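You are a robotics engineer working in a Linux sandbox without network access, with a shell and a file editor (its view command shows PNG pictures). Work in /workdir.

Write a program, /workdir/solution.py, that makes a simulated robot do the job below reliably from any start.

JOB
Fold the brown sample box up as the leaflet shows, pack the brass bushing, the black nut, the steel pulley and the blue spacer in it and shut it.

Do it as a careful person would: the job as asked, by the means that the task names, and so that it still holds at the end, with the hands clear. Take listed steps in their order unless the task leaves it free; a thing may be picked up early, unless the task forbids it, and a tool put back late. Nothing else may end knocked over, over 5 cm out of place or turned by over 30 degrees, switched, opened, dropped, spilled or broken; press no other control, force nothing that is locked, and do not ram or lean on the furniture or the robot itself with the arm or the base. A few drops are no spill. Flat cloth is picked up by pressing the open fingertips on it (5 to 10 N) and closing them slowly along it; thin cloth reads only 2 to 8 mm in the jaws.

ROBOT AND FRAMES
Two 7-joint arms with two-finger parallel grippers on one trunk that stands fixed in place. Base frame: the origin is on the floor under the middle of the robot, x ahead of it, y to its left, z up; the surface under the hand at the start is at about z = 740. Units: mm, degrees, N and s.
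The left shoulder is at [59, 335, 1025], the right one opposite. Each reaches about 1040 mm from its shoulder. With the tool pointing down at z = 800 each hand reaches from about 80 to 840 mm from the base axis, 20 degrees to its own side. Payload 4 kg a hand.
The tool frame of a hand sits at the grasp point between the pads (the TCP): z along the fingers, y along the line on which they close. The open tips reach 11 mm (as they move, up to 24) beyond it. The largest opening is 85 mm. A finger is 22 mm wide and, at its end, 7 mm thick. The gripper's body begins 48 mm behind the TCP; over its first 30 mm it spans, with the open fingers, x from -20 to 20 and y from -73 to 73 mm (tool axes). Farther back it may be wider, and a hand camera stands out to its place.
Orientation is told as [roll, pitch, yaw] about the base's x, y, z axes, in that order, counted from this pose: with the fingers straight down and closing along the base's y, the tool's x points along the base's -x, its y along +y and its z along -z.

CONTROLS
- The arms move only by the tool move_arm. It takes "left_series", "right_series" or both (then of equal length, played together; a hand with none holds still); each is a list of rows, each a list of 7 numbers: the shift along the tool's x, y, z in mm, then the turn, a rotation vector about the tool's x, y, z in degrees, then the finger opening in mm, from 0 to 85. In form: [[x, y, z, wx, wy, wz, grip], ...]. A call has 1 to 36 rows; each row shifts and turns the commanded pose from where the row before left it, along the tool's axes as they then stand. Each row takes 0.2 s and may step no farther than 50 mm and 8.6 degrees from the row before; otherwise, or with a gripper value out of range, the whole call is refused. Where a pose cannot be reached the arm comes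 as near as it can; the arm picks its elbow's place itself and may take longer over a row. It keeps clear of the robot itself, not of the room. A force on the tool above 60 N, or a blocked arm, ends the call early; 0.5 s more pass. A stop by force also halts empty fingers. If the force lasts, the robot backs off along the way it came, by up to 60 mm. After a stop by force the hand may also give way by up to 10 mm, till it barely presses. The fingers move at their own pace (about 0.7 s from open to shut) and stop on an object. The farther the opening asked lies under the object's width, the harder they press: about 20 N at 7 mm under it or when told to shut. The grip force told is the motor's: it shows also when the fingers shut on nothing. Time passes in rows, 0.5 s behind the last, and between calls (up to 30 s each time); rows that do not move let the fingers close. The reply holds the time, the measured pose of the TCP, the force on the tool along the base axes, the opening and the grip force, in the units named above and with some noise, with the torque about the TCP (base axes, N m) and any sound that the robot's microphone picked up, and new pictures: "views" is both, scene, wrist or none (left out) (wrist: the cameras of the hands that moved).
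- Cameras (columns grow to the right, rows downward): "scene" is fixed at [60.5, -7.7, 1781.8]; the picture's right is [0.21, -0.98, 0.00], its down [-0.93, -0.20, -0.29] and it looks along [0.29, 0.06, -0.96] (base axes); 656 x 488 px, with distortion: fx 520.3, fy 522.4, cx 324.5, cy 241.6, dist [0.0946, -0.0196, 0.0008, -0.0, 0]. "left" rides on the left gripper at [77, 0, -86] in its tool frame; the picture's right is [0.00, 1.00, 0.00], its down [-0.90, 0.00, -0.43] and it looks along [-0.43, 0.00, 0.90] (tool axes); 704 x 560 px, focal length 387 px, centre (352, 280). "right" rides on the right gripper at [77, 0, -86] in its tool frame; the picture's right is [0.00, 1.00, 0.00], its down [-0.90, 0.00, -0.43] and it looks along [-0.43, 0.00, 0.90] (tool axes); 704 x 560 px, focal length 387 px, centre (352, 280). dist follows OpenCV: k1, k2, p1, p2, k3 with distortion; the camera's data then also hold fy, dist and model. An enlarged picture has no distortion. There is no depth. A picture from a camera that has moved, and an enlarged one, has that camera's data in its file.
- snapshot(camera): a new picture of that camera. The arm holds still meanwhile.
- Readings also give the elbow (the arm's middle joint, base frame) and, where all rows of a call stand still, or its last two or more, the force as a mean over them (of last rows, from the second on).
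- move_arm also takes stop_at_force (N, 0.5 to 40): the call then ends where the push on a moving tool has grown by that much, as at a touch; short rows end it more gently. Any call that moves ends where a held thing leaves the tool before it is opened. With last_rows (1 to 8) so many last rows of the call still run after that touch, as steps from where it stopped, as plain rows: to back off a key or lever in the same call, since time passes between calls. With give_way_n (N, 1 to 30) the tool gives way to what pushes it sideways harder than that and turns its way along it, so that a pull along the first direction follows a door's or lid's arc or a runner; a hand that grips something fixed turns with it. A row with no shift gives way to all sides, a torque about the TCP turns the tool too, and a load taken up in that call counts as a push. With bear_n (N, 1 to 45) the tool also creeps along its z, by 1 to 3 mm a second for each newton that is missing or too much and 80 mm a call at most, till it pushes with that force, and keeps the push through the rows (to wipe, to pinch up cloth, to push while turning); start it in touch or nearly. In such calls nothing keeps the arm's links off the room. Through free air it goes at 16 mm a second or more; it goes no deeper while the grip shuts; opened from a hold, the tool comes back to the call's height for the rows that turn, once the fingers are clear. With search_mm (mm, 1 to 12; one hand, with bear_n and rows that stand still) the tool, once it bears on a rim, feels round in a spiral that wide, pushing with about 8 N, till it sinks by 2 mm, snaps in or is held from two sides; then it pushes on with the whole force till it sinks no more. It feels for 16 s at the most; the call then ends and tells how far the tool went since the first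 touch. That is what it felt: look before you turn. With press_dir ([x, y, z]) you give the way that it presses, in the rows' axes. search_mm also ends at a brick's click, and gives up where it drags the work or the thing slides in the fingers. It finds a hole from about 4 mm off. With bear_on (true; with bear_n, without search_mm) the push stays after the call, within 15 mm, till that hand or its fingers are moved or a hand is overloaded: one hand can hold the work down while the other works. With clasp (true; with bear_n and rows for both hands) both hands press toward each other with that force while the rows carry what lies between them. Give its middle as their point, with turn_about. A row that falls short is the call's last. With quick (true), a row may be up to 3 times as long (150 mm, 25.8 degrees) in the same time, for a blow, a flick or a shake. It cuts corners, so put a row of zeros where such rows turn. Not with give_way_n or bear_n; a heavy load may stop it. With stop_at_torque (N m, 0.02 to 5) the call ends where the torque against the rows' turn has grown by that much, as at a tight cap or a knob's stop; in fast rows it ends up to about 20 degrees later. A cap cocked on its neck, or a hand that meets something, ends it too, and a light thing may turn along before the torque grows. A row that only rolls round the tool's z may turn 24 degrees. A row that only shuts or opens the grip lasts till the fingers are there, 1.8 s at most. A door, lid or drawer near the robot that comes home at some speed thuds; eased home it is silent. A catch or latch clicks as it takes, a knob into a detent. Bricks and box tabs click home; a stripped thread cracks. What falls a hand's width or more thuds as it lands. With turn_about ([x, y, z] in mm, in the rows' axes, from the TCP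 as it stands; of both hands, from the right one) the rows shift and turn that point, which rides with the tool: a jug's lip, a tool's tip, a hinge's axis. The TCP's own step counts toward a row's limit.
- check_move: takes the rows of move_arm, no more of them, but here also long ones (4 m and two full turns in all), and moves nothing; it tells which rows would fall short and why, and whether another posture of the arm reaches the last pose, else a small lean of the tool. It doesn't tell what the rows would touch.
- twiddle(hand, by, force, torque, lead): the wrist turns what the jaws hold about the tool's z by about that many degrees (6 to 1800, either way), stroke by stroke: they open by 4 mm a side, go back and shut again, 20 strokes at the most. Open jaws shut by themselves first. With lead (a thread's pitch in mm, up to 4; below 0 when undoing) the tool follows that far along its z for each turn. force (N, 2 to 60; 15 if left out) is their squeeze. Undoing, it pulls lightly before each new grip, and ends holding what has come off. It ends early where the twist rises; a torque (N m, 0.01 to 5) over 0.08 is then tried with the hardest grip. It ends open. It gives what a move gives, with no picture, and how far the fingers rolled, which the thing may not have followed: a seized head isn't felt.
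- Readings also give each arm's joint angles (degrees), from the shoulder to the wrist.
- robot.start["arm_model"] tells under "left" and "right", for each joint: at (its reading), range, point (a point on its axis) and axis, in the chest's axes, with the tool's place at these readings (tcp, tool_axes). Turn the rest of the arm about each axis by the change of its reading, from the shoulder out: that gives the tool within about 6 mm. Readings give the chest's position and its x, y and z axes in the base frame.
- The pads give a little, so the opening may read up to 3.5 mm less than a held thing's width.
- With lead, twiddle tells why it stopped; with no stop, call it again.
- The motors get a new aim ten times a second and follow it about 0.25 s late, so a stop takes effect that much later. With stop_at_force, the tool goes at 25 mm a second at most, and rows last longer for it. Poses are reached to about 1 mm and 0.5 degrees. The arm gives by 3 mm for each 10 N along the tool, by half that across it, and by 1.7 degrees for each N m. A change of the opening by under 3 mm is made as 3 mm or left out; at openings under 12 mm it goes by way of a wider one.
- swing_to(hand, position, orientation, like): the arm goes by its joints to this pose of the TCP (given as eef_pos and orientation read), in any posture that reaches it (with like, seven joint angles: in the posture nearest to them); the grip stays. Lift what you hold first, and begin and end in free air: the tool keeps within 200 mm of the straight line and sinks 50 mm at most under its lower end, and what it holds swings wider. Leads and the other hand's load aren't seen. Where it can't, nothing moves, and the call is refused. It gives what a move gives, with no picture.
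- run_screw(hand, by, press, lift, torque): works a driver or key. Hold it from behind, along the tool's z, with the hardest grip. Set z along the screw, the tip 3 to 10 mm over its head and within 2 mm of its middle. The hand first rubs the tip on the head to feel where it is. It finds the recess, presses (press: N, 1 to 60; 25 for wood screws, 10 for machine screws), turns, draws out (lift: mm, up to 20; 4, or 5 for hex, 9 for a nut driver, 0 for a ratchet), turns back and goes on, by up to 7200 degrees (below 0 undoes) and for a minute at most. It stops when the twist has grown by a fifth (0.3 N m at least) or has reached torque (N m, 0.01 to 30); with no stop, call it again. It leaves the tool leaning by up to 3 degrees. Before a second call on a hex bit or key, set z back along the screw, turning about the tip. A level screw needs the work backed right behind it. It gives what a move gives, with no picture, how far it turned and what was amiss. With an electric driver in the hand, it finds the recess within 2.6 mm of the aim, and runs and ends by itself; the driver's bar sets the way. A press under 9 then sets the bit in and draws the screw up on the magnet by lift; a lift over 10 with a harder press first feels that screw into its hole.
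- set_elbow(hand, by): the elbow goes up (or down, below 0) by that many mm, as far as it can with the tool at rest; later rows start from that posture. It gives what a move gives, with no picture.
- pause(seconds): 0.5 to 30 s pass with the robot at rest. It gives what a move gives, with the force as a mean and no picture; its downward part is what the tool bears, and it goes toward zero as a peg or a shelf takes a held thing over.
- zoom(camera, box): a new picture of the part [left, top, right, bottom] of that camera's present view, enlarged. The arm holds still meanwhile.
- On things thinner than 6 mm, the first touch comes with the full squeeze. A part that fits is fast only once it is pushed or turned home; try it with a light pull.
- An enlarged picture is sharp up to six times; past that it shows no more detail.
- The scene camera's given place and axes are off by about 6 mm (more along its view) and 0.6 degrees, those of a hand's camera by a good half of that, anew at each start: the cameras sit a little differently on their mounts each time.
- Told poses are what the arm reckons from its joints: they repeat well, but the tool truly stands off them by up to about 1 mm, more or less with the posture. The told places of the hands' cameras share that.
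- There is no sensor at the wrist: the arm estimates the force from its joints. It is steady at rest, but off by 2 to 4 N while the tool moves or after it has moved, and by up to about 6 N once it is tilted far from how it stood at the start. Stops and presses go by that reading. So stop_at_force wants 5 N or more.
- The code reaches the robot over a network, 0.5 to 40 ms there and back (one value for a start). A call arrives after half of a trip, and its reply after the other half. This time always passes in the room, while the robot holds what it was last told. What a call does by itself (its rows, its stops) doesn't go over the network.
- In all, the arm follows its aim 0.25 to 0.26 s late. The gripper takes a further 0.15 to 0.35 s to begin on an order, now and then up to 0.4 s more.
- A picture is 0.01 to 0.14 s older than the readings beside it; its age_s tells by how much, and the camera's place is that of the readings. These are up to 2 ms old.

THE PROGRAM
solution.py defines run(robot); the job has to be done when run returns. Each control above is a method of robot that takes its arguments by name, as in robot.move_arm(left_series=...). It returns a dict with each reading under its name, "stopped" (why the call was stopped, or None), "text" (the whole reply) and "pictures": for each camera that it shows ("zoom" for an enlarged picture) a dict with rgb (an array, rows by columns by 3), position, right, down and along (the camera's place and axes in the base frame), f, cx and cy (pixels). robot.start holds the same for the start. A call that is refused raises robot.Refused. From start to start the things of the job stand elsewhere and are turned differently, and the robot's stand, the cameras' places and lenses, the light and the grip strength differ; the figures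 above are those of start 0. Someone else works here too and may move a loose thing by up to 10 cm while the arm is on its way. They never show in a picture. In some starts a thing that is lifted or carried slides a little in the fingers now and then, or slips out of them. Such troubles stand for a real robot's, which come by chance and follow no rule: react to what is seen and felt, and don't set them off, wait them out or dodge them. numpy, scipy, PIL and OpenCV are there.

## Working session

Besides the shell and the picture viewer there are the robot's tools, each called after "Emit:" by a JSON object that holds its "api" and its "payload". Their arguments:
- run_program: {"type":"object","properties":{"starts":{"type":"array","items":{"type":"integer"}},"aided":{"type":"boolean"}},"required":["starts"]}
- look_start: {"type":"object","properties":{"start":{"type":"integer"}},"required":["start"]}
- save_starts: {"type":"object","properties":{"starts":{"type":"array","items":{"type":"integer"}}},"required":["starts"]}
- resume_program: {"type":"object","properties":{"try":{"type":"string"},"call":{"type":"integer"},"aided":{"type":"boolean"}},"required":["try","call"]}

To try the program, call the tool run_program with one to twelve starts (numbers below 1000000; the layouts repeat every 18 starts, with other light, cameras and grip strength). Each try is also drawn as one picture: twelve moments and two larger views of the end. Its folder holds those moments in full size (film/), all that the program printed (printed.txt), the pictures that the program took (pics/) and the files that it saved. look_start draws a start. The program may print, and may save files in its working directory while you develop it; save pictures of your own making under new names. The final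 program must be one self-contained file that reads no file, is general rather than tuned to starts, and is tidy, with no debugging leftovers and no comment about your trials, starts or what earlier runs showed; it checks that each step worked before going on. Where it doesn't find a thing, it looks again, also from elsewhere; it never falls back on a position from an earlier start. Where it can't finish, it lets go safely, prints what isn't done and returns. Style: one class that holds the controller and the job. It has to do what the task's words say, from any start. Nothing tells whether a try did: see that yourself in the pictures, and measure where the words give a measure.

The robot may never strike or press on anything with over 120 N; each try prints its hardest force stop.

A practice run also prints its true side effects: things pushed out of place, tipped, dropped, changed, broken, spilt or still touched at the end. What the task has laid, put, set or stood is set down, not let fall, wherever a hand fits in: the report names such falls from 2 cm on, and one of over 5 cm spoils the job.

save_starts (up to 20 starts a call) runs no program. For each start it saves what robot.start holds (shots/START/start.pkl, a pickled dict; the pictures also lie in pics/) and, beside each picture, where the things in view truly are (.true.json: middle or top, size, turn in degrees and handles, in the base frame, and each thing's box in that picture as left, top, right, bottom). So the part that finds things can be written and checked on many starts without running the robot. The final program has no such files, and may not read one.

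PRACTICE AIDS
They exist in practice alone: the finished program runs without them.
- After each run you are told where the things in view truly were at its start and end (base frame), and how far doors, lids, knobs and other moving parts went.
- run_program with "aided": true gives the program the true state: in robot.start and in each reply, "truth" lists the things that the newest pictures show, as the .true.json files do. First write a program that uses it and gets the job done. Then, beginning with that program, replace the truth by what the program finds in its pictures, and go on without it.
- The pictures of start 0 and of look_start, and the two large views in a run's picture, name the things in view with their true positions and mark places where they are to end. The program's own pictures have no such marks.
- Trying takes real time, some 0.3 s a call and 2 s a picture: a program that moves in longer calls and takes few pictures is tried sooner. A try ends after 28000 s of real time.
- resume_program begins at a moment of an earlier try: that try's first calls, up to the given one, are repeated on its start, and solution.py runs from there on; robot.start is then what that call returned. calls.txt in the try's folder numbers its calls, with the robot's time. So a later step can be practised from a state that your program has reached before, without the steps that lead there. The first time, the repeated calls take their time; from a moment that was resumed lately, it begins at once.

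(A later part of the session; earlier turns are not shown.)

View /workdir/runs/057_start2/film.png

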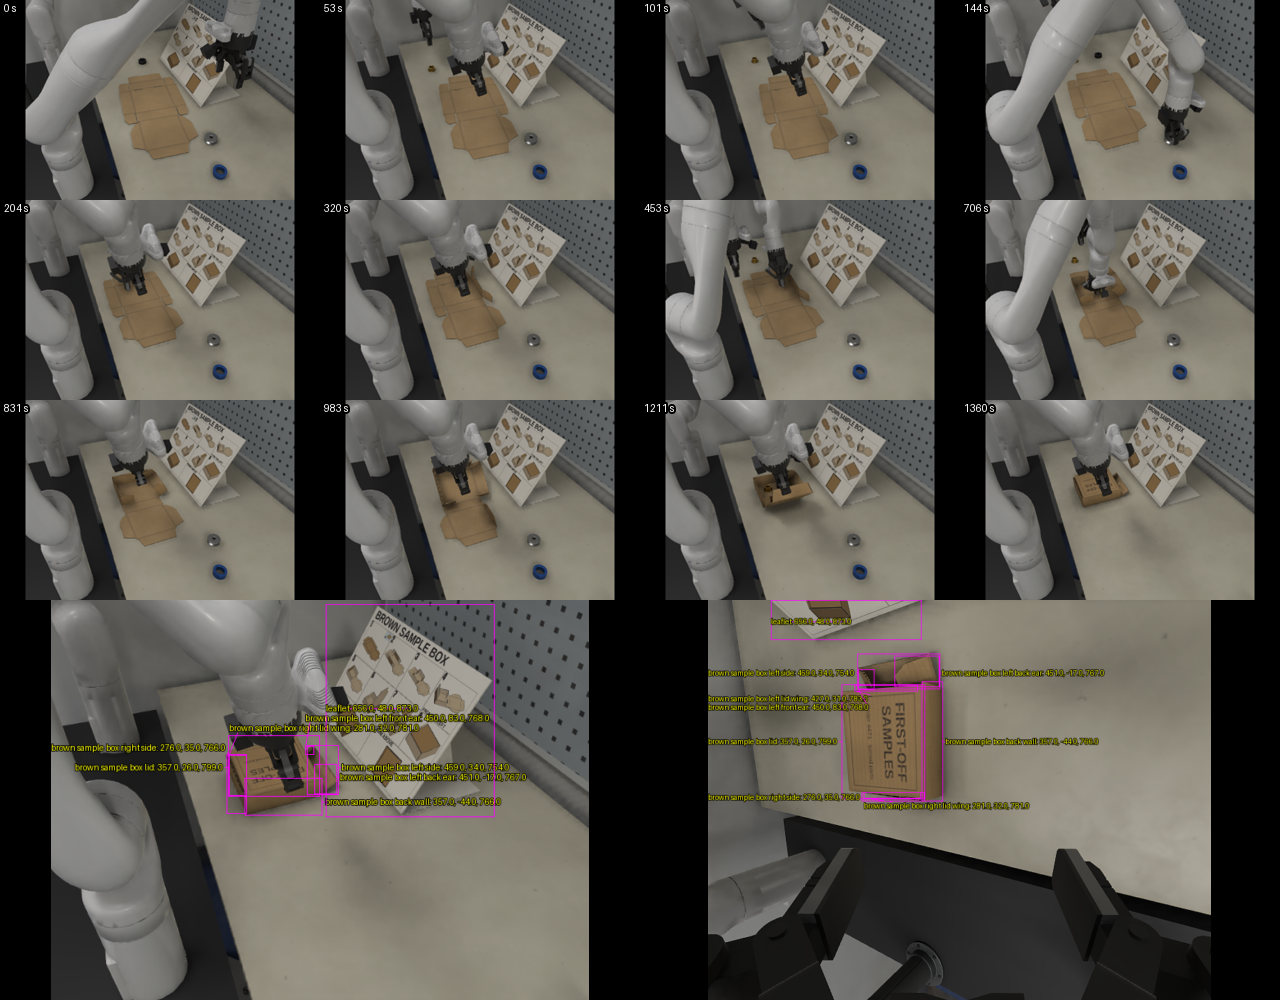

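```bash
cd /workdir; ls runs | tail -20; wc -l dev/box.py
```

```text
043_start12
044_start12
045_start12
046_start13
046_start16
046_start3
046_start5
047_start3
049_start3
050_start3
051_start3
052_start3
053_start3
054_start3
055_start3
056_start3
057_start13
057_start2
057_start8
057_start9
1123 dev/box.py
```

```bash
cd /workdir; sed -n 1,420p dev/box.py
```

```text
"""Folds the sample box up as its leaflet shows, packs the four parts in it and shuts it.

Box frame: origin on the table under the middle of the box's floor, x away from the robot, y from the
front wall to the lid, z up. The front hand works on the front wall's side, the back hand on the lid's.
"""
import re
from contextlib import suppress
from functools import partial
from types import SimpleNamespace

import cv2
import numpy as np
from scipy import ndimage, optimize, signal
from scipy.spatial.transform import Rotation

X, Y, Z = np.eye(3)
HANDS = {"left": 1, "right": -1}
SIDES = {"far": 1, "near": -1}
TOOL_AT_ZERO = np.diag([-1.0, 1.0, -1.0])
EASY_POSTURE = [25.0, 24.0, 12.0, 108.0, -8.0, 51.0, -10.0]
OPEN, SHUT = 85.0, 0.0
FINGER_HALF, FINGER_THICK = 11.0, 6.0
CAMERA = np.array([77.0, 0.0, -86.0])
WRIST, NEAREST_WRIST, FARTHEST_WRIST = 311.0, 255.0, 720.0

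CARD = 3.0
SIDE_X, BASE_Y, EAR_Y, LID_X, FLAP_Y = 81.6, 76.7, 73.3, 77.5, 267.5
WALL, RIM, INNER, LID, WING, FLAP = 47.8, 6.8, 45.5, 143.0, 39.5, 40.5


def both_halves(half):
    return half + [(-x, y) for x, y in reversed(half)]


def blank_panels():
    """For each panel: the panel it hangs on, the middle of its crease and its outline in the flat blank."""
    panels = {
        "floor": (None, None, both_halves([(81.6, -76.7), (81.6, 76.7)])),
        "front wall": ("floor", (0, -76.7), both_halves([(83, -76.7), (83, -124.7)])),
        "rim": ("front wall", (0, -124.7), both_halves([(78.5, -124.7), (78.5, -131.5)])),
        "inner wall": ("rim", (0, -131.5), both_halves([(78.5, -131.5), (75.5, -177)])),
        "back wall": ("floor", (0, 76.7), both_halves([(81.5, 76.7), (81.5, 124.5)])),
        "lid": ("back wall", (0, 124.5), both_halves([(77.5, 124.5), (77.5, 267.5)])),
        "flap": ("lid", (0, 267.5), both_halves([(72, 267.5), (61, 308)])),
    }
    for side, sign in SIDES.items():
        for name, parent, (x, y), outline in (
            ("side", "floor", (81.6, 0), [(81.6, -73.3), (129.3, -73.3), (129.3, 73.3), (81.6, 73.3)]),
            ("front ear", side + " side", (0, -73.3),
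             [(84, -73.3), (127.3, -73.3), (127.3, -113), (117.5, -132.5), (84, -132.5)]),
            ("back ear", side + " side", (0, 73.3), [(84, 73.3), (127.3, 73.3), (127.3, 110), (117.5, 128), (84, 128)]),
            ("tab", "inner wall", (0, -177), [(28, -177), (62, -177), (60, -180), (30, -180)]),
            ("wing", "lid", (77.5, 0),
             [(77.5, 131), (82, 131), (94, 138.5), (105.5, 152.5), (117, 175), (117, 246), (77.5, 261)]),
        ):
            panels[f"{side} {name}"] = (parent, (sign * x, y), [(sign * a, b) for a, b in outline])
    return panels


PANELS = blank_panels()

# Warmth is (red - blue) / (red + blue) and light the brightness, both with the bare table as white.
CARD_WARMTH = 0.17
PARTS = {
    "brass bushing": SimpleNamespace(width=26, bore=16, height=20, warmth=(0.25, 1), light=(0, 9), slot=(-30, -26)),
    "black nut": SimpleNamespace(width=40, bore=20, height=17, warmth=(-0.25, 0.1), light=(0, 0.5), slot=(30, -26)),
    "steel pulley": SimpleNamespace(width=44, bore=11, height=18, warmth=(-0.14, -0.02), light=(0.4, 9), slot=(-31, 30)),
    "blue spacer": SimpleNamespace(width=42, bore=26, height=18, warmth=(-1, -0.18), light=(0.15, 9), slot=(31, 30)),
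}
MAP_CORNER, MAP_SIZE = np.array([100.0, -640.0]), np.array([800.0, 1280.0])
CELL, FINE_CELL = 4.0, 1.5
GRASP_HEIGHT, OVER_TABLE, OVER_WALL = 5.0, 36.0, 68.0
TRIES = 5


def sin(deg):
    return np.sin(np.radians(deg))


def cos(deg):
    return np.cos(np.radians(deg))


def unit(v):
    return np.asarray(v, float) / np.linalg.norm(v)


def turn(axis, deg):
    return cv2.Rodrigues(unit(axis) * np.radians(deg))[0]


def span(a, b, step):
    return np.linspace(a, b, max(2, int(np.ceil(abs(b - a) / step)) + 1))


def tool_axes(along, camera):
    z = unit(along)
    x = unit(camera - np.dot(camera, z) * z)
    return np.column_stack([x, np.cross(z, x), z])


def reach(opening):
    """How far the fingertips stand beyond the TCP at this opening."""
    return np.sqrt(57.5 ** 2 - (opening / 2 - 5.5) ** 2) - 33.0


def painted(shape, outlines):
    mask = np.zeros(shape, np.uint8)
    for outline in outlines:
        cv2.fillConvexPoly(mask, cv2.convexHull(np.int32(np.round(outline * 8))), 1, shift=3)
    return mask


def sampled(image, pixels):
    return ndimage.map_coordinates(image, [pixels[..., 1], pixels[..., 0]], order=1, cval=np.nan)


class BoxJob:
    def __init__(self, robot):
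        self.robot = robot
        self.state = dict(robot.start)
        self.aim = {hand: self.measured(hand) for hand in HANDS}
        self.grip = {hand: OPEN for hand in HANDS}
        self.white = {}
        self.mount = {hand: np.zeros(6) for hand in HANDS}
        self.table = 740.3
        self.box = {"x": 0.0, "y": 0.0, "yaw": 0.0, "rocked": False, **{name: 0.0 for name in PANELS}}
        self.parts = dict.fromkeys(PARTS)
        self.packed = set()
        self.clicks = 0
        self.blocked = np.zeros(np.int32(MAP_SIZE / CELL), bool)
        self.far_limit = self.site = self.front = self.back = None

    # ------------------------------------------------------------------ controller

    def call(self, name, **arguments):
        reply = getattr(self.robot, name)(**arguments)
        self.state.update(reply)
        self.clicks += reply["text"].count("click")
        return reply

    def measured(self, hand):
        rotation = Rotation.from_euler("xyz", self.state[hand + "_orientation"], degrees=True)
        return np.array(self.state[hand + "_eef_pos"], float), rotation.as_matrix() @ TOOL_AT_ZERO

    @staticmethod
    def other(hand):
        return "right" if hand == "left" else "left"

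    def force(self, hand):
        return np.array(self.state[hand + "_contact_force"], float)

    def tip(self, hand):
        p, R = self.measured(hand)
        return p + R[:, 2] * reach(self.grip[hand])

    def deflection(self, hand):
        """How far the work keeps the fingertips from where they are told to be: about 0.6 mm for each N."""
        return self.tip(hand) - self.here(hand)[0]

    def here(self, hand, shift=(0, 0, 0), opening=None):
        """The commanded pose, shifted. A pose is (fingertip, tool axes, opening)."""
        p, R = self.aim[hand]
        opening = self.grip[hand] if opening is None else opening
        return p + R[:, 2] * reach(opening) + shift, R, opening

    def rows(self, hand, path, step):
        """The rows that lead through the path, each with the pose that it reaches."""
        p, R = self.aim[hand]
        rows = []
        for tip, axes, opening in path:
            shift = tip - axes[:, 2] * reach(opening) - p
            spin = Rotation.from_matrix(R.T @ axes).as_rotvec(degrees=True)
            n = max(1, int(np.ceil(max(np.linalg.norm(shift) / step, np.linalg.norm(spin) / 8))))
            for _ in range(n):
                row = [float(v) for v in (*(R.T @ shift / n), *(spin / n), opening)]
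                p, R = p + shift / n, R @ Rotation.from_rotvec(spin / n, degrees=True).as_matrix()
                rows.append((row, (p + R[:, 2] * reach(opening), R, opening)))
        return rows

    def play(self, paths, step=40.0, **options):
        """Leads one or both hands through their poses. Returns whether a touch that was asked for ended it."""
        while any(paths.values()):
            plan = {hand: self.rows(hand, path, step) for hand, path in paths.items() if path}
            count = min(36, *map(len, plan.values()))
            series = {hand + "_series": [row for row, _ in rows[:count]] for hand, rows in plan.items()}
            stopped = self.call("move_arm", **series, **options)["stopped"]
            where = re.search(r"row (\d+)", stopped or "")
            count = int(where[1]) if where else count
            for hand, rows in plan.items():
                tip, R, self.grip[hand] = rows[count - 1][1]
                self.aim[hand] = tip - R[:, 2] * reach(self.grip[hand]), R
            paths, step = {hand: [pose for _, pose in rows[count:]] for hand, rows in plan.items()}, 1.05 * step
            if stopped:
                idle = {hand: [self.here(hand)] for hand in HANDS if hand not in plan}
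                self.aim = {hand: self.measured(hand) for hand in HANDS}
                if "left the tool" in stopped or "stop_at_force" in options:
                    self.play(idle, 6)
                else:
                    raise InterruptedError(stopped)
                if "left the tool" not in stopped:
                    return True
        return False

    def move(self, hand, path, step=40.0, **options):
        return self.play({hand: path}, step, **options)

    def wait(self, seconds):
        self.call("pause", seconds=seconds)

    def arm(self, hand, joints):
        """Pose of the TCP, and a point and the axis of each joint, at these joint angles."""
        model = self.state["arm_model"][hand]
        R, t, points, axes = np.eye(3), np.array(self.state["chest position"], float), [], []
        for angle, point, axis in zip(np.subtract(joints, model["at"]), model["point"], model["axis"]):
            step = turn(axis, angle)
            points.append(R @ point + t)
            axes.append(R @ unit(axis))
            R, t = R @ step, t + R @ (point - step @ point)
        return R @ model["tcp"] + t, R @ np.transpose(model["tool_axes"]), np.array(points), np.array(axes)

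    def posture(self, hand, p, R):
        """Joint angles for a pose, with the elbow over the arm: off the room's walls and the other arm."""
        sign = HANDS[hand]
        elbow = sign * np.clip(130 + 0.5 * sign * (p - 260 * R[:, 2])[1], 250, 380)
        low, high = np.transpose(self.state["arm_model"][hand]["range"])
        joints = np.array(EASY_POSTURE)
        for _ in range(60):
            tcp, now, points, axes = self.arm(hand, joints)
            error = np.r_[p - tcp, 300 * Rotation.from_matrix(R @ now.T).as_rotvec(),
                          0.1 * (elbow - points[3, 1]), -10 * np.radians(joints[[0, 2]])]
            sway = np.r_[np.cross(axes[:3], points[3] - points[:3])[:, 1], np.zeros(4)]
            J = np.vstack([np.cross(axes, tcp - points).T, 300 * axes.T, 0.1 * sway, 10 * np.eye(7)[[0, 2]]])
            change = np.degrees(np.linalg.solve(J.T @ J + 100 * np.eye(7), J.T @ error))
            joints = np.clip(joints + change * min(1, 20 / np.abs(change).max()), low + 5, high - 5)
            if np.abs(change).max() < 0.1:
                break
        return joints

    def reaches(self, hand, pose):
        tip, R, _ = pose
        shoulder = self.arm(hand, EASY_POSTURE)[2][1]
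        return NEAREST_WRIST < np.linalg.norm(tip - WRIST * R[:, 2] - shoulder) < FARTHEST_WRIST

    def swing(self, hand, pose):
        """Goes through free air by the joints, which keeps the elbow from drifting."""
        tip, R, opening = pose
        p = tip - R[:, 2] * reach(opening)
        angles = Rotation.from_matrix(R @ TOOL_AT_ZERO).as_euler("xyz", degrees=True)
        try:
            stopped = self.call("swing_to", hand=hand, position=p.tolist(), orientation=angles.tolist(),
                                like=self.posture(hand, p, R).tolist())["stopped"]
        except self.robot.Refused:
            self.move(hand, [pose])
            return
        self.aim[hand] = self.measured(hand) if stopped else (p, R)
        if stopped:
            raise InterruptedError(stopped)

    def raised(self, pose, height=None):
        """The pose, lifted to where a swing passes over the box."""
        if height is None:
            height = max(solid[:, 2].max() for solid in self.solids(self.box).values()) - self.table + 60
        tip, R, opening = pose
        return np.array([*tip[:2], max(tip[2], self.table + max(height, 100))]), R, opening

    def travel(self, hand, goal, height=None):
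        """Rises, crosses over the box and comes down on the goal."""
        up = self.raised(self.here(hand), height)
        self.move(hand, [up, (*up[:2], goal[2])])
        self.swing(hand, self.raised(goal, height))
        drop = self.raised(goal, height)[0][2] - goal[0][2]
        if drop > 0:
            self.move(hand, [(goal[0] + Z * left, *goal[1:]) for left in span(min(drop, 40), 0, 10)])

    # ------------------------------------------------------------------ cameras

    def view(self, hand, shot):
        """A hand camera's picture as warmth and light, blanked where the open fingers stand."""
        rgb = cv2.GaussianBlur(shot["rgb"].astype(np.float32), (0, 0), 0.8) + 1
        view = SimpleNamespace(hand=hand, eye=np.array(shot["position"], float), f=shot["f"],
                               axes=np.array([shot["right"], shot["down"], shot["along"]], float),
                               centre=np.array([shot["cx"], shot["cy"]], float))
        if hand not in self.white:
            self.white[hand] = self.table_colour(view, rgb)
        red, green, blue = np.moveaxis(rgb / self.white[hand], 2, 0)
        down, across = (np.indices(red.shape) - view.centre[::-1, None, None]) / view.f
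        hidden = (down > 0.12) & (np.abs(across) > 0.29) | (down > 0.62) | self.other_arm(view, red.shape)
        hidden = np.where(hidden, np.nan, 0).astype(np.float32)
        view.warmth, view.light = (red - blue) / (red + blue) + hidden, (red + green + blue) / 3 + hidden
        return view

    def other_arm(self, view, shape):
        hand = self.other(view.hand)
        tip, R = self.tip(hand), self.measured(hand)[1]
        spine = [(tip - R[:, 2] * d, np.interp(d, [0, 40, 85], [20 + self.grip[hand] / 2, 45, 70])) for d in range(0, 380, 10)]
        spine += [(tip - R[:, 2] * d + R[:, 0] * CAMERA[0], 32) for d in range(100, 220, 20)]
        mask = np.zeros(shape, np.uint8)
        for centre, radius in spine:
            depth = (centre - view.eye) @ view.axes[2]
            if depth > 1.5 * radius:
                cv2.circle(mask, np.int32(self.project(view, centre)).tolist(), int(view.f * radius / depth), 1, -1)
        return mask > 0

    def table_colour(self, view, rgb):
        pixels = self.project(view, self.grid((300, -480), (300, 960), 6))
        colours = np.stack([sampled(rgb[..., k], pixels) for k in range(3)], -1).reshape(-1, 3)
        colours = colours[colours[:, 1] > 0.6 * np.nanpercentile(colours[:, 1], 80)]
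        warmth = (colours[:, 0] - colours[:, 2]) / (colours[:, 0] + colours[:, 2])
        return np.median(colours[warmth < np.percentile(warmth, 20) + CARD_WARMTH / 2], 0)

    def look(self, *hands):
        return [self.view(hand, self.call("snapshot", camera=hand)["pictures"][hand]) for hand in hands]

    def project(self, view, points, mount=None):
        shift, spin = np.split((mount or self.mount)[view.hand], 2)
        seen = ((points - view.eye) @ view.axes.T - shift) @ cv2.Rodrigues(np.radians(spin))[0]
        return view.centre + view.f * seen[..., :2] / np.maximum(seen[..., 2:], 20)

    def grid(self, corner, size, cell):
        x, y = np.meshgrid(*(c + np.arange(0, s, cell) for c, s in zip(corner, size)), indexing="ij")
        return np.stack([x, y, np.full(x.shape, self.table)], -1)

    # ------------------------------------------------------------------ seeing the box

    @staticmethod
    def heading(box):
        return turn(Z, box["yaw"]) * [np.copysign(1, cos(box["yaw"])), 1, 1]

    def at(self, x, y, z=0.0):
        return np.array([self.box["x"], self.box["y"], self.table]) + self.way(x, y, z)

    def way(self, x, y, z=0.0):
        return self.heading(self.box) @ np.array([x, y, z], float)

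    def local(self, spot):
        return (np.array([*spot[:2], self.table]) - self.at(0, 0)) @ self.heading(self.box)

    def solids(self, box):
        """Corners of each panel's two faces in the base frame."""
        rock = turn(-X, box["back wall"] * box["rocked"])
        pivot, heading = np.array([0, BASE_Y, CARD / 2]), self.heading(box)
        frames = {"floor": (heading @ rock, heading @ (pivot - rock @ pivot) + [box["x"], box["y"], self.table])}
        solids = {}
        for name, (parent, crease, outline) in PANELS.items():
            if parent:
                R, t = frames[parent]
                hinge, fold = np.array([*crease, CARD / 2]), turn([crease[1], -crease[0], 0], box[name])
                frames[name] = R @ fold, t + R @ (hinge - fold @ hinge)
            R, t = frames[name]
            solids[name] = np.array([(x, y, z) for z in (0, CARD) for x, y in outline]) @ R.T + t
        return solids

    @staticmethod
    def cardness(view):
        """1 where a picture shows card, -1 where it shows something else, 0 where it is dark or hidden."""
        card = np.interp(view.warmth / CARD_WARMTH, [0.35, 0.65, 2.2, 2.6], [-1, 1, 1, -1])
        return np.nan_to_num(card * (view.light > 0.15))

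    def place_box(self, views, turns):
        """Slides and turns the model over the table to where its outline covers the most card."""
        points, half = self.grid(MAP_CORNER, MAP_SIZE, CELL), 100
        maps = [np.nan_to_num(sampled(self.cardness(v), self.project(v, points))) for v in views]
        middle, best = np.array([self.box["x"], self.box["y"]]), -np.inf
        for yaw in self.box["yaw"] + turns:
            solids, score = self.solids({**self.box, "yaw": yaw}).values(), 0
            for view, card in zip(views, maps):
                cast = [view.eye + (s - view.eye) * (self.table - view.eye[2]) / (s[:, 2:] - view.eye[2]) for s in solids]
                shadow = painted((2 * half + 1,) * 2, [(c[:, 1::-1] - middle[::-1]) / CELL + half for c in cast])
                score = score + signal.fftconvolve(card, shadow[::-1, ::-1], "same")
            if score.max() > best:
                best, found = score.max(), (*points.reshape(-1, 3)[score.argmax(), :2], yaw)
        self.box.update(zip(("x", "y", "yaw"), found))

    def scan_crease(self, views, name):
        """Sets a crease to the angle at which the outline covers the most card, or leaves it where none shows."""
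        cards = [self.cardness(view) for view in views]
        options = [{name: angle} for angle in np.arange(-40 * ("ear" in name), 111, 5.0)]
        if name == "front wall":
            options = [{name: angle, "rim": curl, "inner wall": curl}
                       for angle in np.arange(0, 91, 7.5) for curl in (0, 10, 25, 40, 55, 90)]
        if name == "back wall":
            options = [{**option, "rocked": rocked} for option in options[:20] for rocked in (False, True)]

        def cover(option):
            solids = self.solids({**self.box, **option}).values()
            return sum((card * painted(card.shape, [self.project(view, s) for s in solids])).sum()
                       for view, card in zip(views, cards)) - sum(4 * abs(option[n] - self.box[n]) for n in option)

        self.box.update(max([{}, *options], key=cover))

    def edges(self, view, search):
        """Points on the model's outline in a picture, each with the card's edge that is seen nearest to it."""
        corners = [self.project(view, solid) for solid in self.solids(self.box).values()]
        covered = painted(view.warmth.shape, corners).astype(np.float32)
        rows, first = [], 0
        for pixels in corners:
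            hull = cv2.convexHull(np.float32(pixels), returnPoints=False).ravel()
            for a, b in zip(hull, np.roll(hull, -1)):
                count = int(min(np.linalg.norm(pixels[b] - pixels[a]), 800) / 4)
                rows += [(first + a, first + b, (k + 0.5) / count) for k in range(count)]
            first += len(pixels)
        a, b, share = np.transpose(rows)
        a, b, share, pixels = a.astype(int), b.astype(int), share[:, None], np.vstack(corners)
        run = pixels[b] - pixels[a]
        points, normals = pixels[a] + share * run, run[:, ::-1] * [1, -1] / np.linalg.norm(run, axis=1)[:, None]
        offsets = np.arange(-search, search + 0.1, 0.5)
        across = points[:, None] + offsets[:, None] * normals[:, None]
        inside, outside = (sampled(view.warmth, across + k * normals[:, None]) for k in (-1.5, 1.5))
        drop = (np.clip(inside, 0, CARD_WARMTH) - np.clip(outside, 0, CARD_WARMTH)) / CARD_WARMTH
        keep = (sampled(covered, points + 2 * normals) < 0.1) & np.isfinite(drop).all(1)
        keep &= (sampled(view.light, points + 3 * normals) > 0.3) & (sampled(view.light, points - 4 * normals) > 0.2)
        peak = offsets[np.argmax(np.nan_to_num(drop) * (1 - 0.3 * np.abs(offsets) / search), 1)]
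        weight = np.maximum(np.nan_to_num(drop) - 0.25, 0) * (np.abs(offsets - peak[:, None]) <= 2.5)
        gap = (weight * offsets).sum(1) / np.maximum(weight.sum(1), 1e-6)
        seen = weight.max(1) > 0.1
        use = keep & seen
        return SimpleNamespace(a=a[use], b=b[use], share=share[use], normals=normals[use], expected=keep.sum(),
                               points=(points + gap[:, None] * normals)[use], gap=gap[use])
```

```bash
cd /workdir; sed -n 420,790p dev/box.py
```

```text
    def fit_box(self, views, names=(), calibrate=False):
        """Fits the model's outline to the card's edges and returns the share of it that then lies on them."""
        names = ["x", "y", "yaw", *names]
        hands = list(HANDS) if calibrate else []
        start = np.r_[[self.box[n] for n in names], np.zeros(6 * len(hands))]
        slack = np.r_[100, 100, 100, [10] * (len(names) - 3), ([3] * 3 + [0.35] * 3) * len(hands)]

        def model(values):
            return ({**self.box, **dict(zip(names, values))},
                    {**self.mount, **dict(zip(hands, values[len(names):].reshape(-1, 6)))})

        def misfit(values, found):
            box, mount = model(values)
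            corners, gaps = np.vstack(list(self.solids(box).values())), []
            for view, e in zip(views, found):
                pixels = self.project(view, corners, mount)
                gaps.append(((pixels[e.a] + e.share * (pixels[e.b] - pixels[e.a]) - e.points) * e.normals).sum(1))
            return np.r_[np.concatenate(gaps), (values - start) / slack]

        values = start
        for search in (12, 8, 4, 3):
            found = [self.edges(view, search) for view in views]
            values = optimize.least_squares(misfit, values, loss="cauchy", f_scale=search / 4, args=(found,),
                                            x_scale="jac", max_nfev=8).x
            self.box, self.mount = model(values)
        found = [self.edges(view, 3) for view in views]
        return sum((np.abs(e.gap) < 1.5).sum() for e in found) / max(sum(e.expected for e in found), 50)

    # ------------------------------------------------------------------ seeing the parts and the table

    def part_score(self, part, views, points):
        """How well each point fits the top of a part: by its rim, its bore and, unless glare hides it, its colour."""
        offset = (np.arange(-30, 31)[:, None] + 1j * np.arange(-30, 31)) * FINE_CELL
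        radius, radial = np.abs(offset), np.exp(-2j * np.angle(offset))
        face = (radius > part.bore / 2 + 1.5) & (radius < part.width / 2 - 1.5)
        mean = lambda image, shape: signal.fftconvolve(image, shape / np.abs(shape).sum(), "same").real
        score, votes = 0, 0.1
        for view in views:
            pixels = self.project(view, points + part.height * Z)
            warmth, light = sampled(view.warmth, pixels), sampled(view.light, pixels)
            slope = np.nan_to_num(np.tensordot([1, 1j], np.gradient(np.log(light)), 1))
            edge = slope ** 2 / (np.abs(slope) ** 2 + 0.025 ** 2)
            rim, bore = (np.maximum(mean(edge, radial * np.exp(-(radius - d / 2) ** 2)), 0) for d in (part.width, part.bore))
            colour = mean((part.warmth[0] < warmth) & (warmth < part.warmth[1])
                          & (part.light[0] < light) & (light < part.light[1]), face)
            ground = mean((warmth > -0.035) & (warmth < 1.35 * CARD_WARMTH) & (light > 0.25), np.abs(radius - 36) < 4)
            shown = mean(np.isfinite(light), radius < 26) > 0.99
            score = score + shown * (np.sqrt(rim * bore) + 0.5 * colour * ground - 0.3 * (1 - ground))
            votes = votes + shown
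        return cv2.GaussianBlur(score / votes, (0, 0), 0.6)

    def find_parts(self, views, around=None):
        """The places of the parts that the pictures show. Each place goes to the part that fits it best."""
        points = self.grid(MAP_CORNER, MAP_SIZE, FINE_CELL) if around is None else self.grid(around - 160, (320, 320), FINE_CELL)
        distance = lambda spot: np.linalg.norm(points[..., :2] - spot, axis=2)
        scores, found = {name: self.part_score(part, views, points) for name, part in PARTS.items()}, {}
        self.last_score = {}
        for name, spot in self.parts.items():
            scores[name] *= self.on_map(self.blocked, points) < 0.5
            if spot is not None:
                scores[name] += 0.12 * (distance(spot) < 12)
        while scores:
            name = max(scores, key=lambda n: scores[n].max())
            score = scores.pop(name)
            self.last_score[name] = round(float(score.max()), 2)
            if score.max() > 0.52:
                found[name] = points.reshape(-1, 3)[score.argmax(), :2]
                for rest in scores.values():
                    rest[distance(found[name]) < 30] = 0
        return found

    def track_parts(self, views):
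        for name, spot in self.parts.items():
            if spot is not None and name not in self.packed:
                self.parts[name] = self.find_parts(views, spot).get(name, spot)

    def level(self, spot, height):
        return np.array([*spot[:2], self.table + height])

    @staticmethod
    def on_map(cells, spots):
        index = (np.asarray(spots)[..., :2] - MAP_CORNER) / CELL
        return ndimage.map_coordinates(cells.astype(float), np.moveaxis(index, -1, 0), order=1, mode="nearest")

    def distance_to(self, outlines):
        """For each cell of the table's map, how far it lies from these outlines."""
        cells = [(np.array(outline)[:, 1::-1] - MAP_CORNER[::-1]) / CELL for outline in outlines]
        return CELL * ndimage.distance_transform_edt(1 - painted(np.int32(MAP_SIZE / CELL), cells))

    def map_table(self, views):
        """Marks what is not bare table, and picks the site for the work between the table's edge and the leaflet."""
        points, votes = self.grid(MAP_CORNER, MAP_SIZE, CELL), []
        for view in views:
            shade = np.log(view.light)
            rough = np.abs(cv2.GaussianBlur(shade, (0, 0), 0.7) - cv2.GaussianBlur(shade, (0, 0), 2.5))
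            odd = (np.abs(cv2.GaussianBlur(view.warmth, (0, 0), 2)) > 0.03) | (view.light < 0.4) | (rough > 0.035)
            votes.append(sampled(ndimage.maximum_filter(odd, 7) + 0 * rough, self.project(view, points)))
        seen = np.isfinite(votes).sum(0)
        blocked = (np.nansum(votes, 0) > 0.6 * seen) & (self.distance_to(self.solids(self.box).values()) > 16)
        for spot in self.parts.values():
            if spot is not None:
                blocked &= np.linalg.norm(points[..., :2] - spot, axis=2) > 42
        labels = ndimage.label(blocked)[0]
        blocked &= np.bincount(labels.ravel())[labels] > 40
        self.blocked = blocked | (seen == 0)
        depths, middle = points[blocked & (np.abs(points[..., 1]) < 330), 0], self.at(0, 65)[0]
        edge, self.far_limit = depths[depths < middle].max(initial=150), depths[depths > middle].min(initial=850)
        turned = cos(self.box["yaw"]) < 0
        self.front, self.back = ("left", "right") if turned else ("right", "left")
        self.site = {"x": min(max(430.0, edge + 170), self.far_limit - 202), "y": 40.0 * HANDS[self.front],
                     "yaw": 180.0 * turned}
        self.note(f"edge {edge} far {self.far_limit} site {self.site['x']} {list(self.last_score.values())}")

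    def overlook(self):
        """Pictures of the whole table, from both sides and from ahead."""
        views = []
        for x, y, along, camera in ((500, 330, -Z, Y), (540, 160, sin(10) * X - cos(10) * Z, X)):
            for hand, sign in HANDS.items():
                self.travel(hand, (self.level((x, sign * y), 385), tool_axes(along, camera * [1, sign, 1]), OPEN), 300)
            views += self.look(*HANDS)
        return views

    def survey(self):
        """Finds the blank and the parts. Seen from several sides, the blank also shows how the cameras sit."""
        for _ in range(3):
            views = self.overlook()
            self.place_box(views, np.arange(0, 360, 4.0))
            self.withdraw()
            share = self.fit_box(views + self.look(*HANDS), calibrate=True)
            self.compare((), share)
            if share > 0.85:
                self.parts.update(self.find_parts(views))
                return self.map_table(views)
            self.mount = {hand: np.zeros(6) for hand in HANDS}
        raise RuntimeError("the flat box was not found")

    # ------------------------------------------------------------------ keeping track of the box

    def station(self, hand):
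        """A pose clear of the work, from which the hand's camera sees the box over the fingers."""
        middle, sign = self.at(0, 70, 20), HANDS[hand]
        eye = self.level((middle[0], np.clip(middle[1] + sign * 255, -300, 300)), 360)
        R = tool_axes(unit(middle + sign * 50 * Y - eye) * cos(14) + X * sin(14), X)
        return eye - R @ CAMERA + R[:, 2] * reach(OPEN), R, OPEN

    def withdraw(self, *hands):
        for hand in hands or HANDS:
            if np.linalg.norm(self.here(hand)[0] - self.station(hand)[0]) > 25:
                self.travel(hand, self.station(hand))

    def match_box(self, views, guess, names):
        self.box = dict(guess)
        self.place_box(views, np.arange(-30, 31, 3.0))
        for name in names:
            self.scan_crease(views, name)
        share = self.fit_box(views, [name for name in PANELS if self.box[name] or name in names])
        self.compare(names, share)
        return share, self.box

    def observe(self, names=(), earlier=None, hands=tuple(HANDS)):
        """Measures anew where the box stands and how far the named creases are folded. Returns the pictures."""
        guesses = [dict(self.box), earlier or self.box]
        self.withdraw(*hands)
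        views = self.look(*hands)
        for last in (len(hands) < 2, True):
            matches = [self.match_box(views, guesses[0], names)]
            if matches[0][0] < 0.88:
                matches += [self.match_box(views, guess, names) for guess in (matches[0][1], guesses[1])]
            share, self.box = max(matches, key=lambda match: match[0])
            if share > 0.7:
                return views
            if last:
                raise RuntimeError("the box doesn't look as it should")
            views = self.overlook()
            self.withdraw()

    def unmoved(self, hand):
        """Whether this hand's camera shows the box where it was measured."""
        measured, before = dict(self.box), np.array([self.at(0, 0), self.at(0, 200)])
        share = self.fit_box(self.look(hand))
        shift = np.abs([self.at(0, 0), self.at(0, 200)] - before).max()
        self.note(f"confirm {share:.2f} {shift:.1f}")
        self.box = measured
        return share > 0.5 and shift < 5

    def confirm(self, hand):
        if not self.unmoved(hand):
            raise InterruptedError("the box has moved")

    def step(self, what, done, action, *names):
        """Does an action until the pictures show that it is done."""
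        for _ in range(TRIES):
            if done():
                return
            self.mark(what)
            earlier = dict(self.box)
            try:
                action()
            except InterruptedError as reason:
                print(f"Interrupted while {what}: {reason}")
                self.let_go()
            views = self.observe(names, earlier)
            if not done():
                self.track_parts(views)
        if not done():
            raise RuntimeError(f"{what} didn't work")

    def let_go(self):
        """Sets down what a hand holds and lifts both hands off the work."""
        for hand in HANDS:
            if self.holding(hand):
                self.set_down(hand)
            opening = self.grip[hand] if self.state[hand + "_width"] < 2 else min(self.state[hand + "_width"] + 14, OPEN)
            self.move(hand, [self.here(hand, opening=opening)] * 3 + [self.here(hand, Z * 30, opening)], step=6)

    # ------------------------------------------------------------------ hands on the box

    def upright(self, hand, camera, lean=0.0):
        """Tool axes that lean to the hand's own end of the box, with the camera "out" at that end or "far"."""
        out = self.way(0, -1 if hand == self.front else 1)
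        return tool_axes(-Z * cos(lean) - out * sin(lean), out if camera == "out" else self.way(1, 0))

    def press(self, hand, pose, force):
        """Comes down on the box with shut fingers and presses on it."""
        lifted = lambda by: (pose[0] + Z * by, *pose[1:])
        self.travel(hand, lifted(max(self.table + 62 - pose[0][2], 15)))
        if self.move(hand, [lifted(5)], step=5, stop_at_force=10):
            raise InterruptedError("something is under the hand")
        idle, depth = self.force(hand)[2], 0.0
        for _ in range(3):
            missing = force - (self.force(hand)[2] - idle)
            if missing < 3:
                break
            depth += missing / 2.3
            self.move(hand, [lifted(-depth)], step=5)
        self.note(f"press {depth:.1f} tip {self.tip(hand)[2] - pose[0][2]:.1f}")

    def hold(self, hand, x, y, force=20.0, z=CARD, lean=22.0):
        """Holds the box down at this point. While its lid lies flat, it is first brought back to its site."""
        if self.box["back wall"] < 10 and (not self.at_site(3) or any(map(self.in_way, PARTS))):
            self.make_room()
        R = self.upright(hand, "out", lean)
        self.press(hand, (self.at(x, y, z) - R[:, 0] * FINGER_HALF, R, SHUT), force)
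        self.confirm(self.other(hand))

    # ------------------------------------------------------------------ parts

    def locate(self, name):
        for _ in range(2):
            if self.parts[name] is None:
                self.parts[name] = self.find_parts(self.overlook()).get(name)
                self.withdraw()
        if self.parts[name] is None:
            raise RuntimeError(f"the {name} was not found")
        return self.parts[name]

    def spot_part(self, hand, name):
        """Looks at the place where a part should be and returns how far from there it is."""
        before = self.parts[name]
        self.parts[name] = self.find_parts(self.look(hand), before).get(name)
        self.part_note(name)
        return np.inf if self.parts[name] is None else np.linalg.norm(self.parts[name] - before)

    def grasp_for(self, name):
        """The hand and the tool axes that leave the fingers, the gripper's body and its camera the most room."""
        spot, solids = self.parts[name], self.solids(self.box).values()
        hand = "left" if spot[1] > self.site["y"] else "right"
        others = [p for other, p in self.parts.items() if other != name and p is not None]
        low, tall = (self.distance_to([s for s in solids if s[:, 2].max() > self.table + height]) for height in (8, 65))
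        fixed = CELL * ndimage.distance_transform_edt(~self.blocked)

        def room(R):
            x, y = R[:2, 0], R[:2, 1]
            fingers = spot + np.outer([-1, 1], y) * (PARTS[name].width / 2 + 16)
            gaps = [np.linalg.norm(fingers - p, axis=1).min() - 22 for p in others]
            gaps += [*self.on_map(low, fingers) - 8, *self.on_map(tall, [spot - 60 * y, spot + 60 * y, spot + 85 * x]) - 15]
            return min(20, *gaps, *self.on_map(fixed, [spot + 60 * x, *fingers])) + R[0, 0] + 50 * abs(R[2, 2])

        choices = [turn(Z, a) @ tool_axes(-Z, X) for a in range(-90, 91, 30)] + [tool_axes(-Z * cos(16) - X * sin(16), X)]
        choices = [R for R in choices if self.reaches(hand, (self.level(spot, 30), R, SHUT))]
        if not choices:
            raise RuntimeError(f"the {name} is out of reach")
        return hand, max(choices, key=room)

    def holding(self, hand):
        return self.grip[hand] == SHUT and self.state[hand + "_width"] > 12

    def pick(self, name):
        self.locate(name)
        hand, R = self.grasp_for(name)
        width = PARTS[name].width

        def over(height, opening):
            return self.level(self.parts[name], height) + R[:, 2] * (reach(opening) - reach(width)), R, opening

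        self.travel(hand, over(140, OPEN))
        for height, opening in ((62, OPEN), (30, width + 24)):
            if self.spot_part(hand, name) > 20:
                raise InterruptedError("it has moved")
            self.move(hand, [over(height, opening)] * 2, step=15)
        if self.move(hand, [over(GRASP_HEIGHT, width + 24)], step=5, stop_at_force=10):
            raise InterruptedError("the fingers met something")
        self.move(hand, [self.here(hand, opening=SHUT)] * 5)
        self.note(f"width {self.state[hand + '_width']}")
        return hand

    def carry(self, hand, name, route, R=None):
        """Carries a part through these (place, height) points."""
        for spot, height in route:
            self.move(hand, [(self.level(spot, height), self.here(hand)[1] if R is None else R, SHUT)], step=20)
            if not self.holding(hand):
                self.parts[name] = None
                raise InterruptedError(f"the {name} is not in the fingers")

    def set_down(self, hand, floor=0.0):
        """Lowers a part until it stands, and opens the fingers."""
        tip, R, _ = self.here(hand)
        self.move(hand, [(self.level(tip, floor - 1), R, SHUT)], step=4, stop_at_force=6)
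        self.note(f"down {self.tip(hand)[2] - self.table:.1f} w {self.state[hand + '_width']}")
        self.move(hand, [self.here(hand, opening=min(self.state[hand + "_width"] + 8, OPEN))] * 4)
        self.move(hand, [self.here(hand, Z * 70)] + [self.here(hand, Z * 120, OPEN)] * 3, step=15)

    # ------------------------------------------------------------------ making room

    def slide_path(self):
        """Poses of the blank on its way to the site, drawn back where a corner would meet the leaflet."""
        farthest = lambda box: max(solid[:, 0].max() for solid in self.solids(box).values())
        change = {key: self.site[key] - self.box[key] for key in self.site}
        change["yaw"] = (change["yaw"] + 180) % 360 - 180
        path = []
        for t in span(0, 1, 1 / max(4, abs(change["yaw"]) / 2, np.hypot(change["x"], change["y"]) / 8)):
            box = {**self.box, **{key: self.box[key] + t * change[key] for key in change}}
            limit = np.interp(t, [0, 0.3], [max(farthest(self.box), self.far_limit - 20), self.far_limit - 20])
            path.append({**box, "x": box["x"] - max(0.0, farthest(box) - limit)})
        return path

    def room_needed(self):
        """For each cell of the map, how far it lies outside of the room that the blank and the hands need."""
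        site = {**self.box, **self.site}
        work = np.array(both_halves([(150, -225), (150, 325)])) @ self.heading(site)[:2, :2].T + [site["x"], site["y"]]
        return self.distance_to([work] + [solid for box in self.slide_path() for solid in self.solids(box).values()]) - 45

    def in_way(self, name):
        spot = self.parts[name]
        return spot is None or self.on_map(self.room_needed(), [spot])[0] < 0

    def set_aside(self, name):
        spot, points = self.locate(name), self.grid(MAP_CORNER, MAP_SIZE, CELL)[..., :2]
        if not self.in_way(name):
            return
        hand = self.grasp_for(name)[0]
        free = (self.room_needed() > 12) & (CELL * ndimage.distance_transform_edt(~self.blocked) > 65)
        free &= (points[..., 0] > 330) & (points[..., 0] < self.far_limit - 20) & (HANDS[hand] * points[..., 1] > -100)
        for other, p in self.parts.items():
            if other != name and p is not None:
                free &= np.linalg.norm(points - p, axis=2) > 80
        if not free.any():
            raise RuntimeError(f"there is no room for the {name}")
        goal = points[free][np.linalg.norm(points[free] - spot, axis=1).argmin()]
        self.pick(name)
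        self.carry(hand, name, [(self.parts[name], OVER_TABLE), (goal, OVER_TABLE)])
        self.set_down(hand)
        self.parts[name] = goal
        self.spot_part(hand, name)

    def at_site(self, slack=1):
        return (np.hypot(self.box["x"] - self.site["x"], self.box["y"] - self.site["y"]) < 15 * slack
                and abs((self.box["yaw"] - self.site["yaw"] + 180) % 360 - 180) < 4 * slack
                and self.box["x"] < self.far_limit - 187)
```

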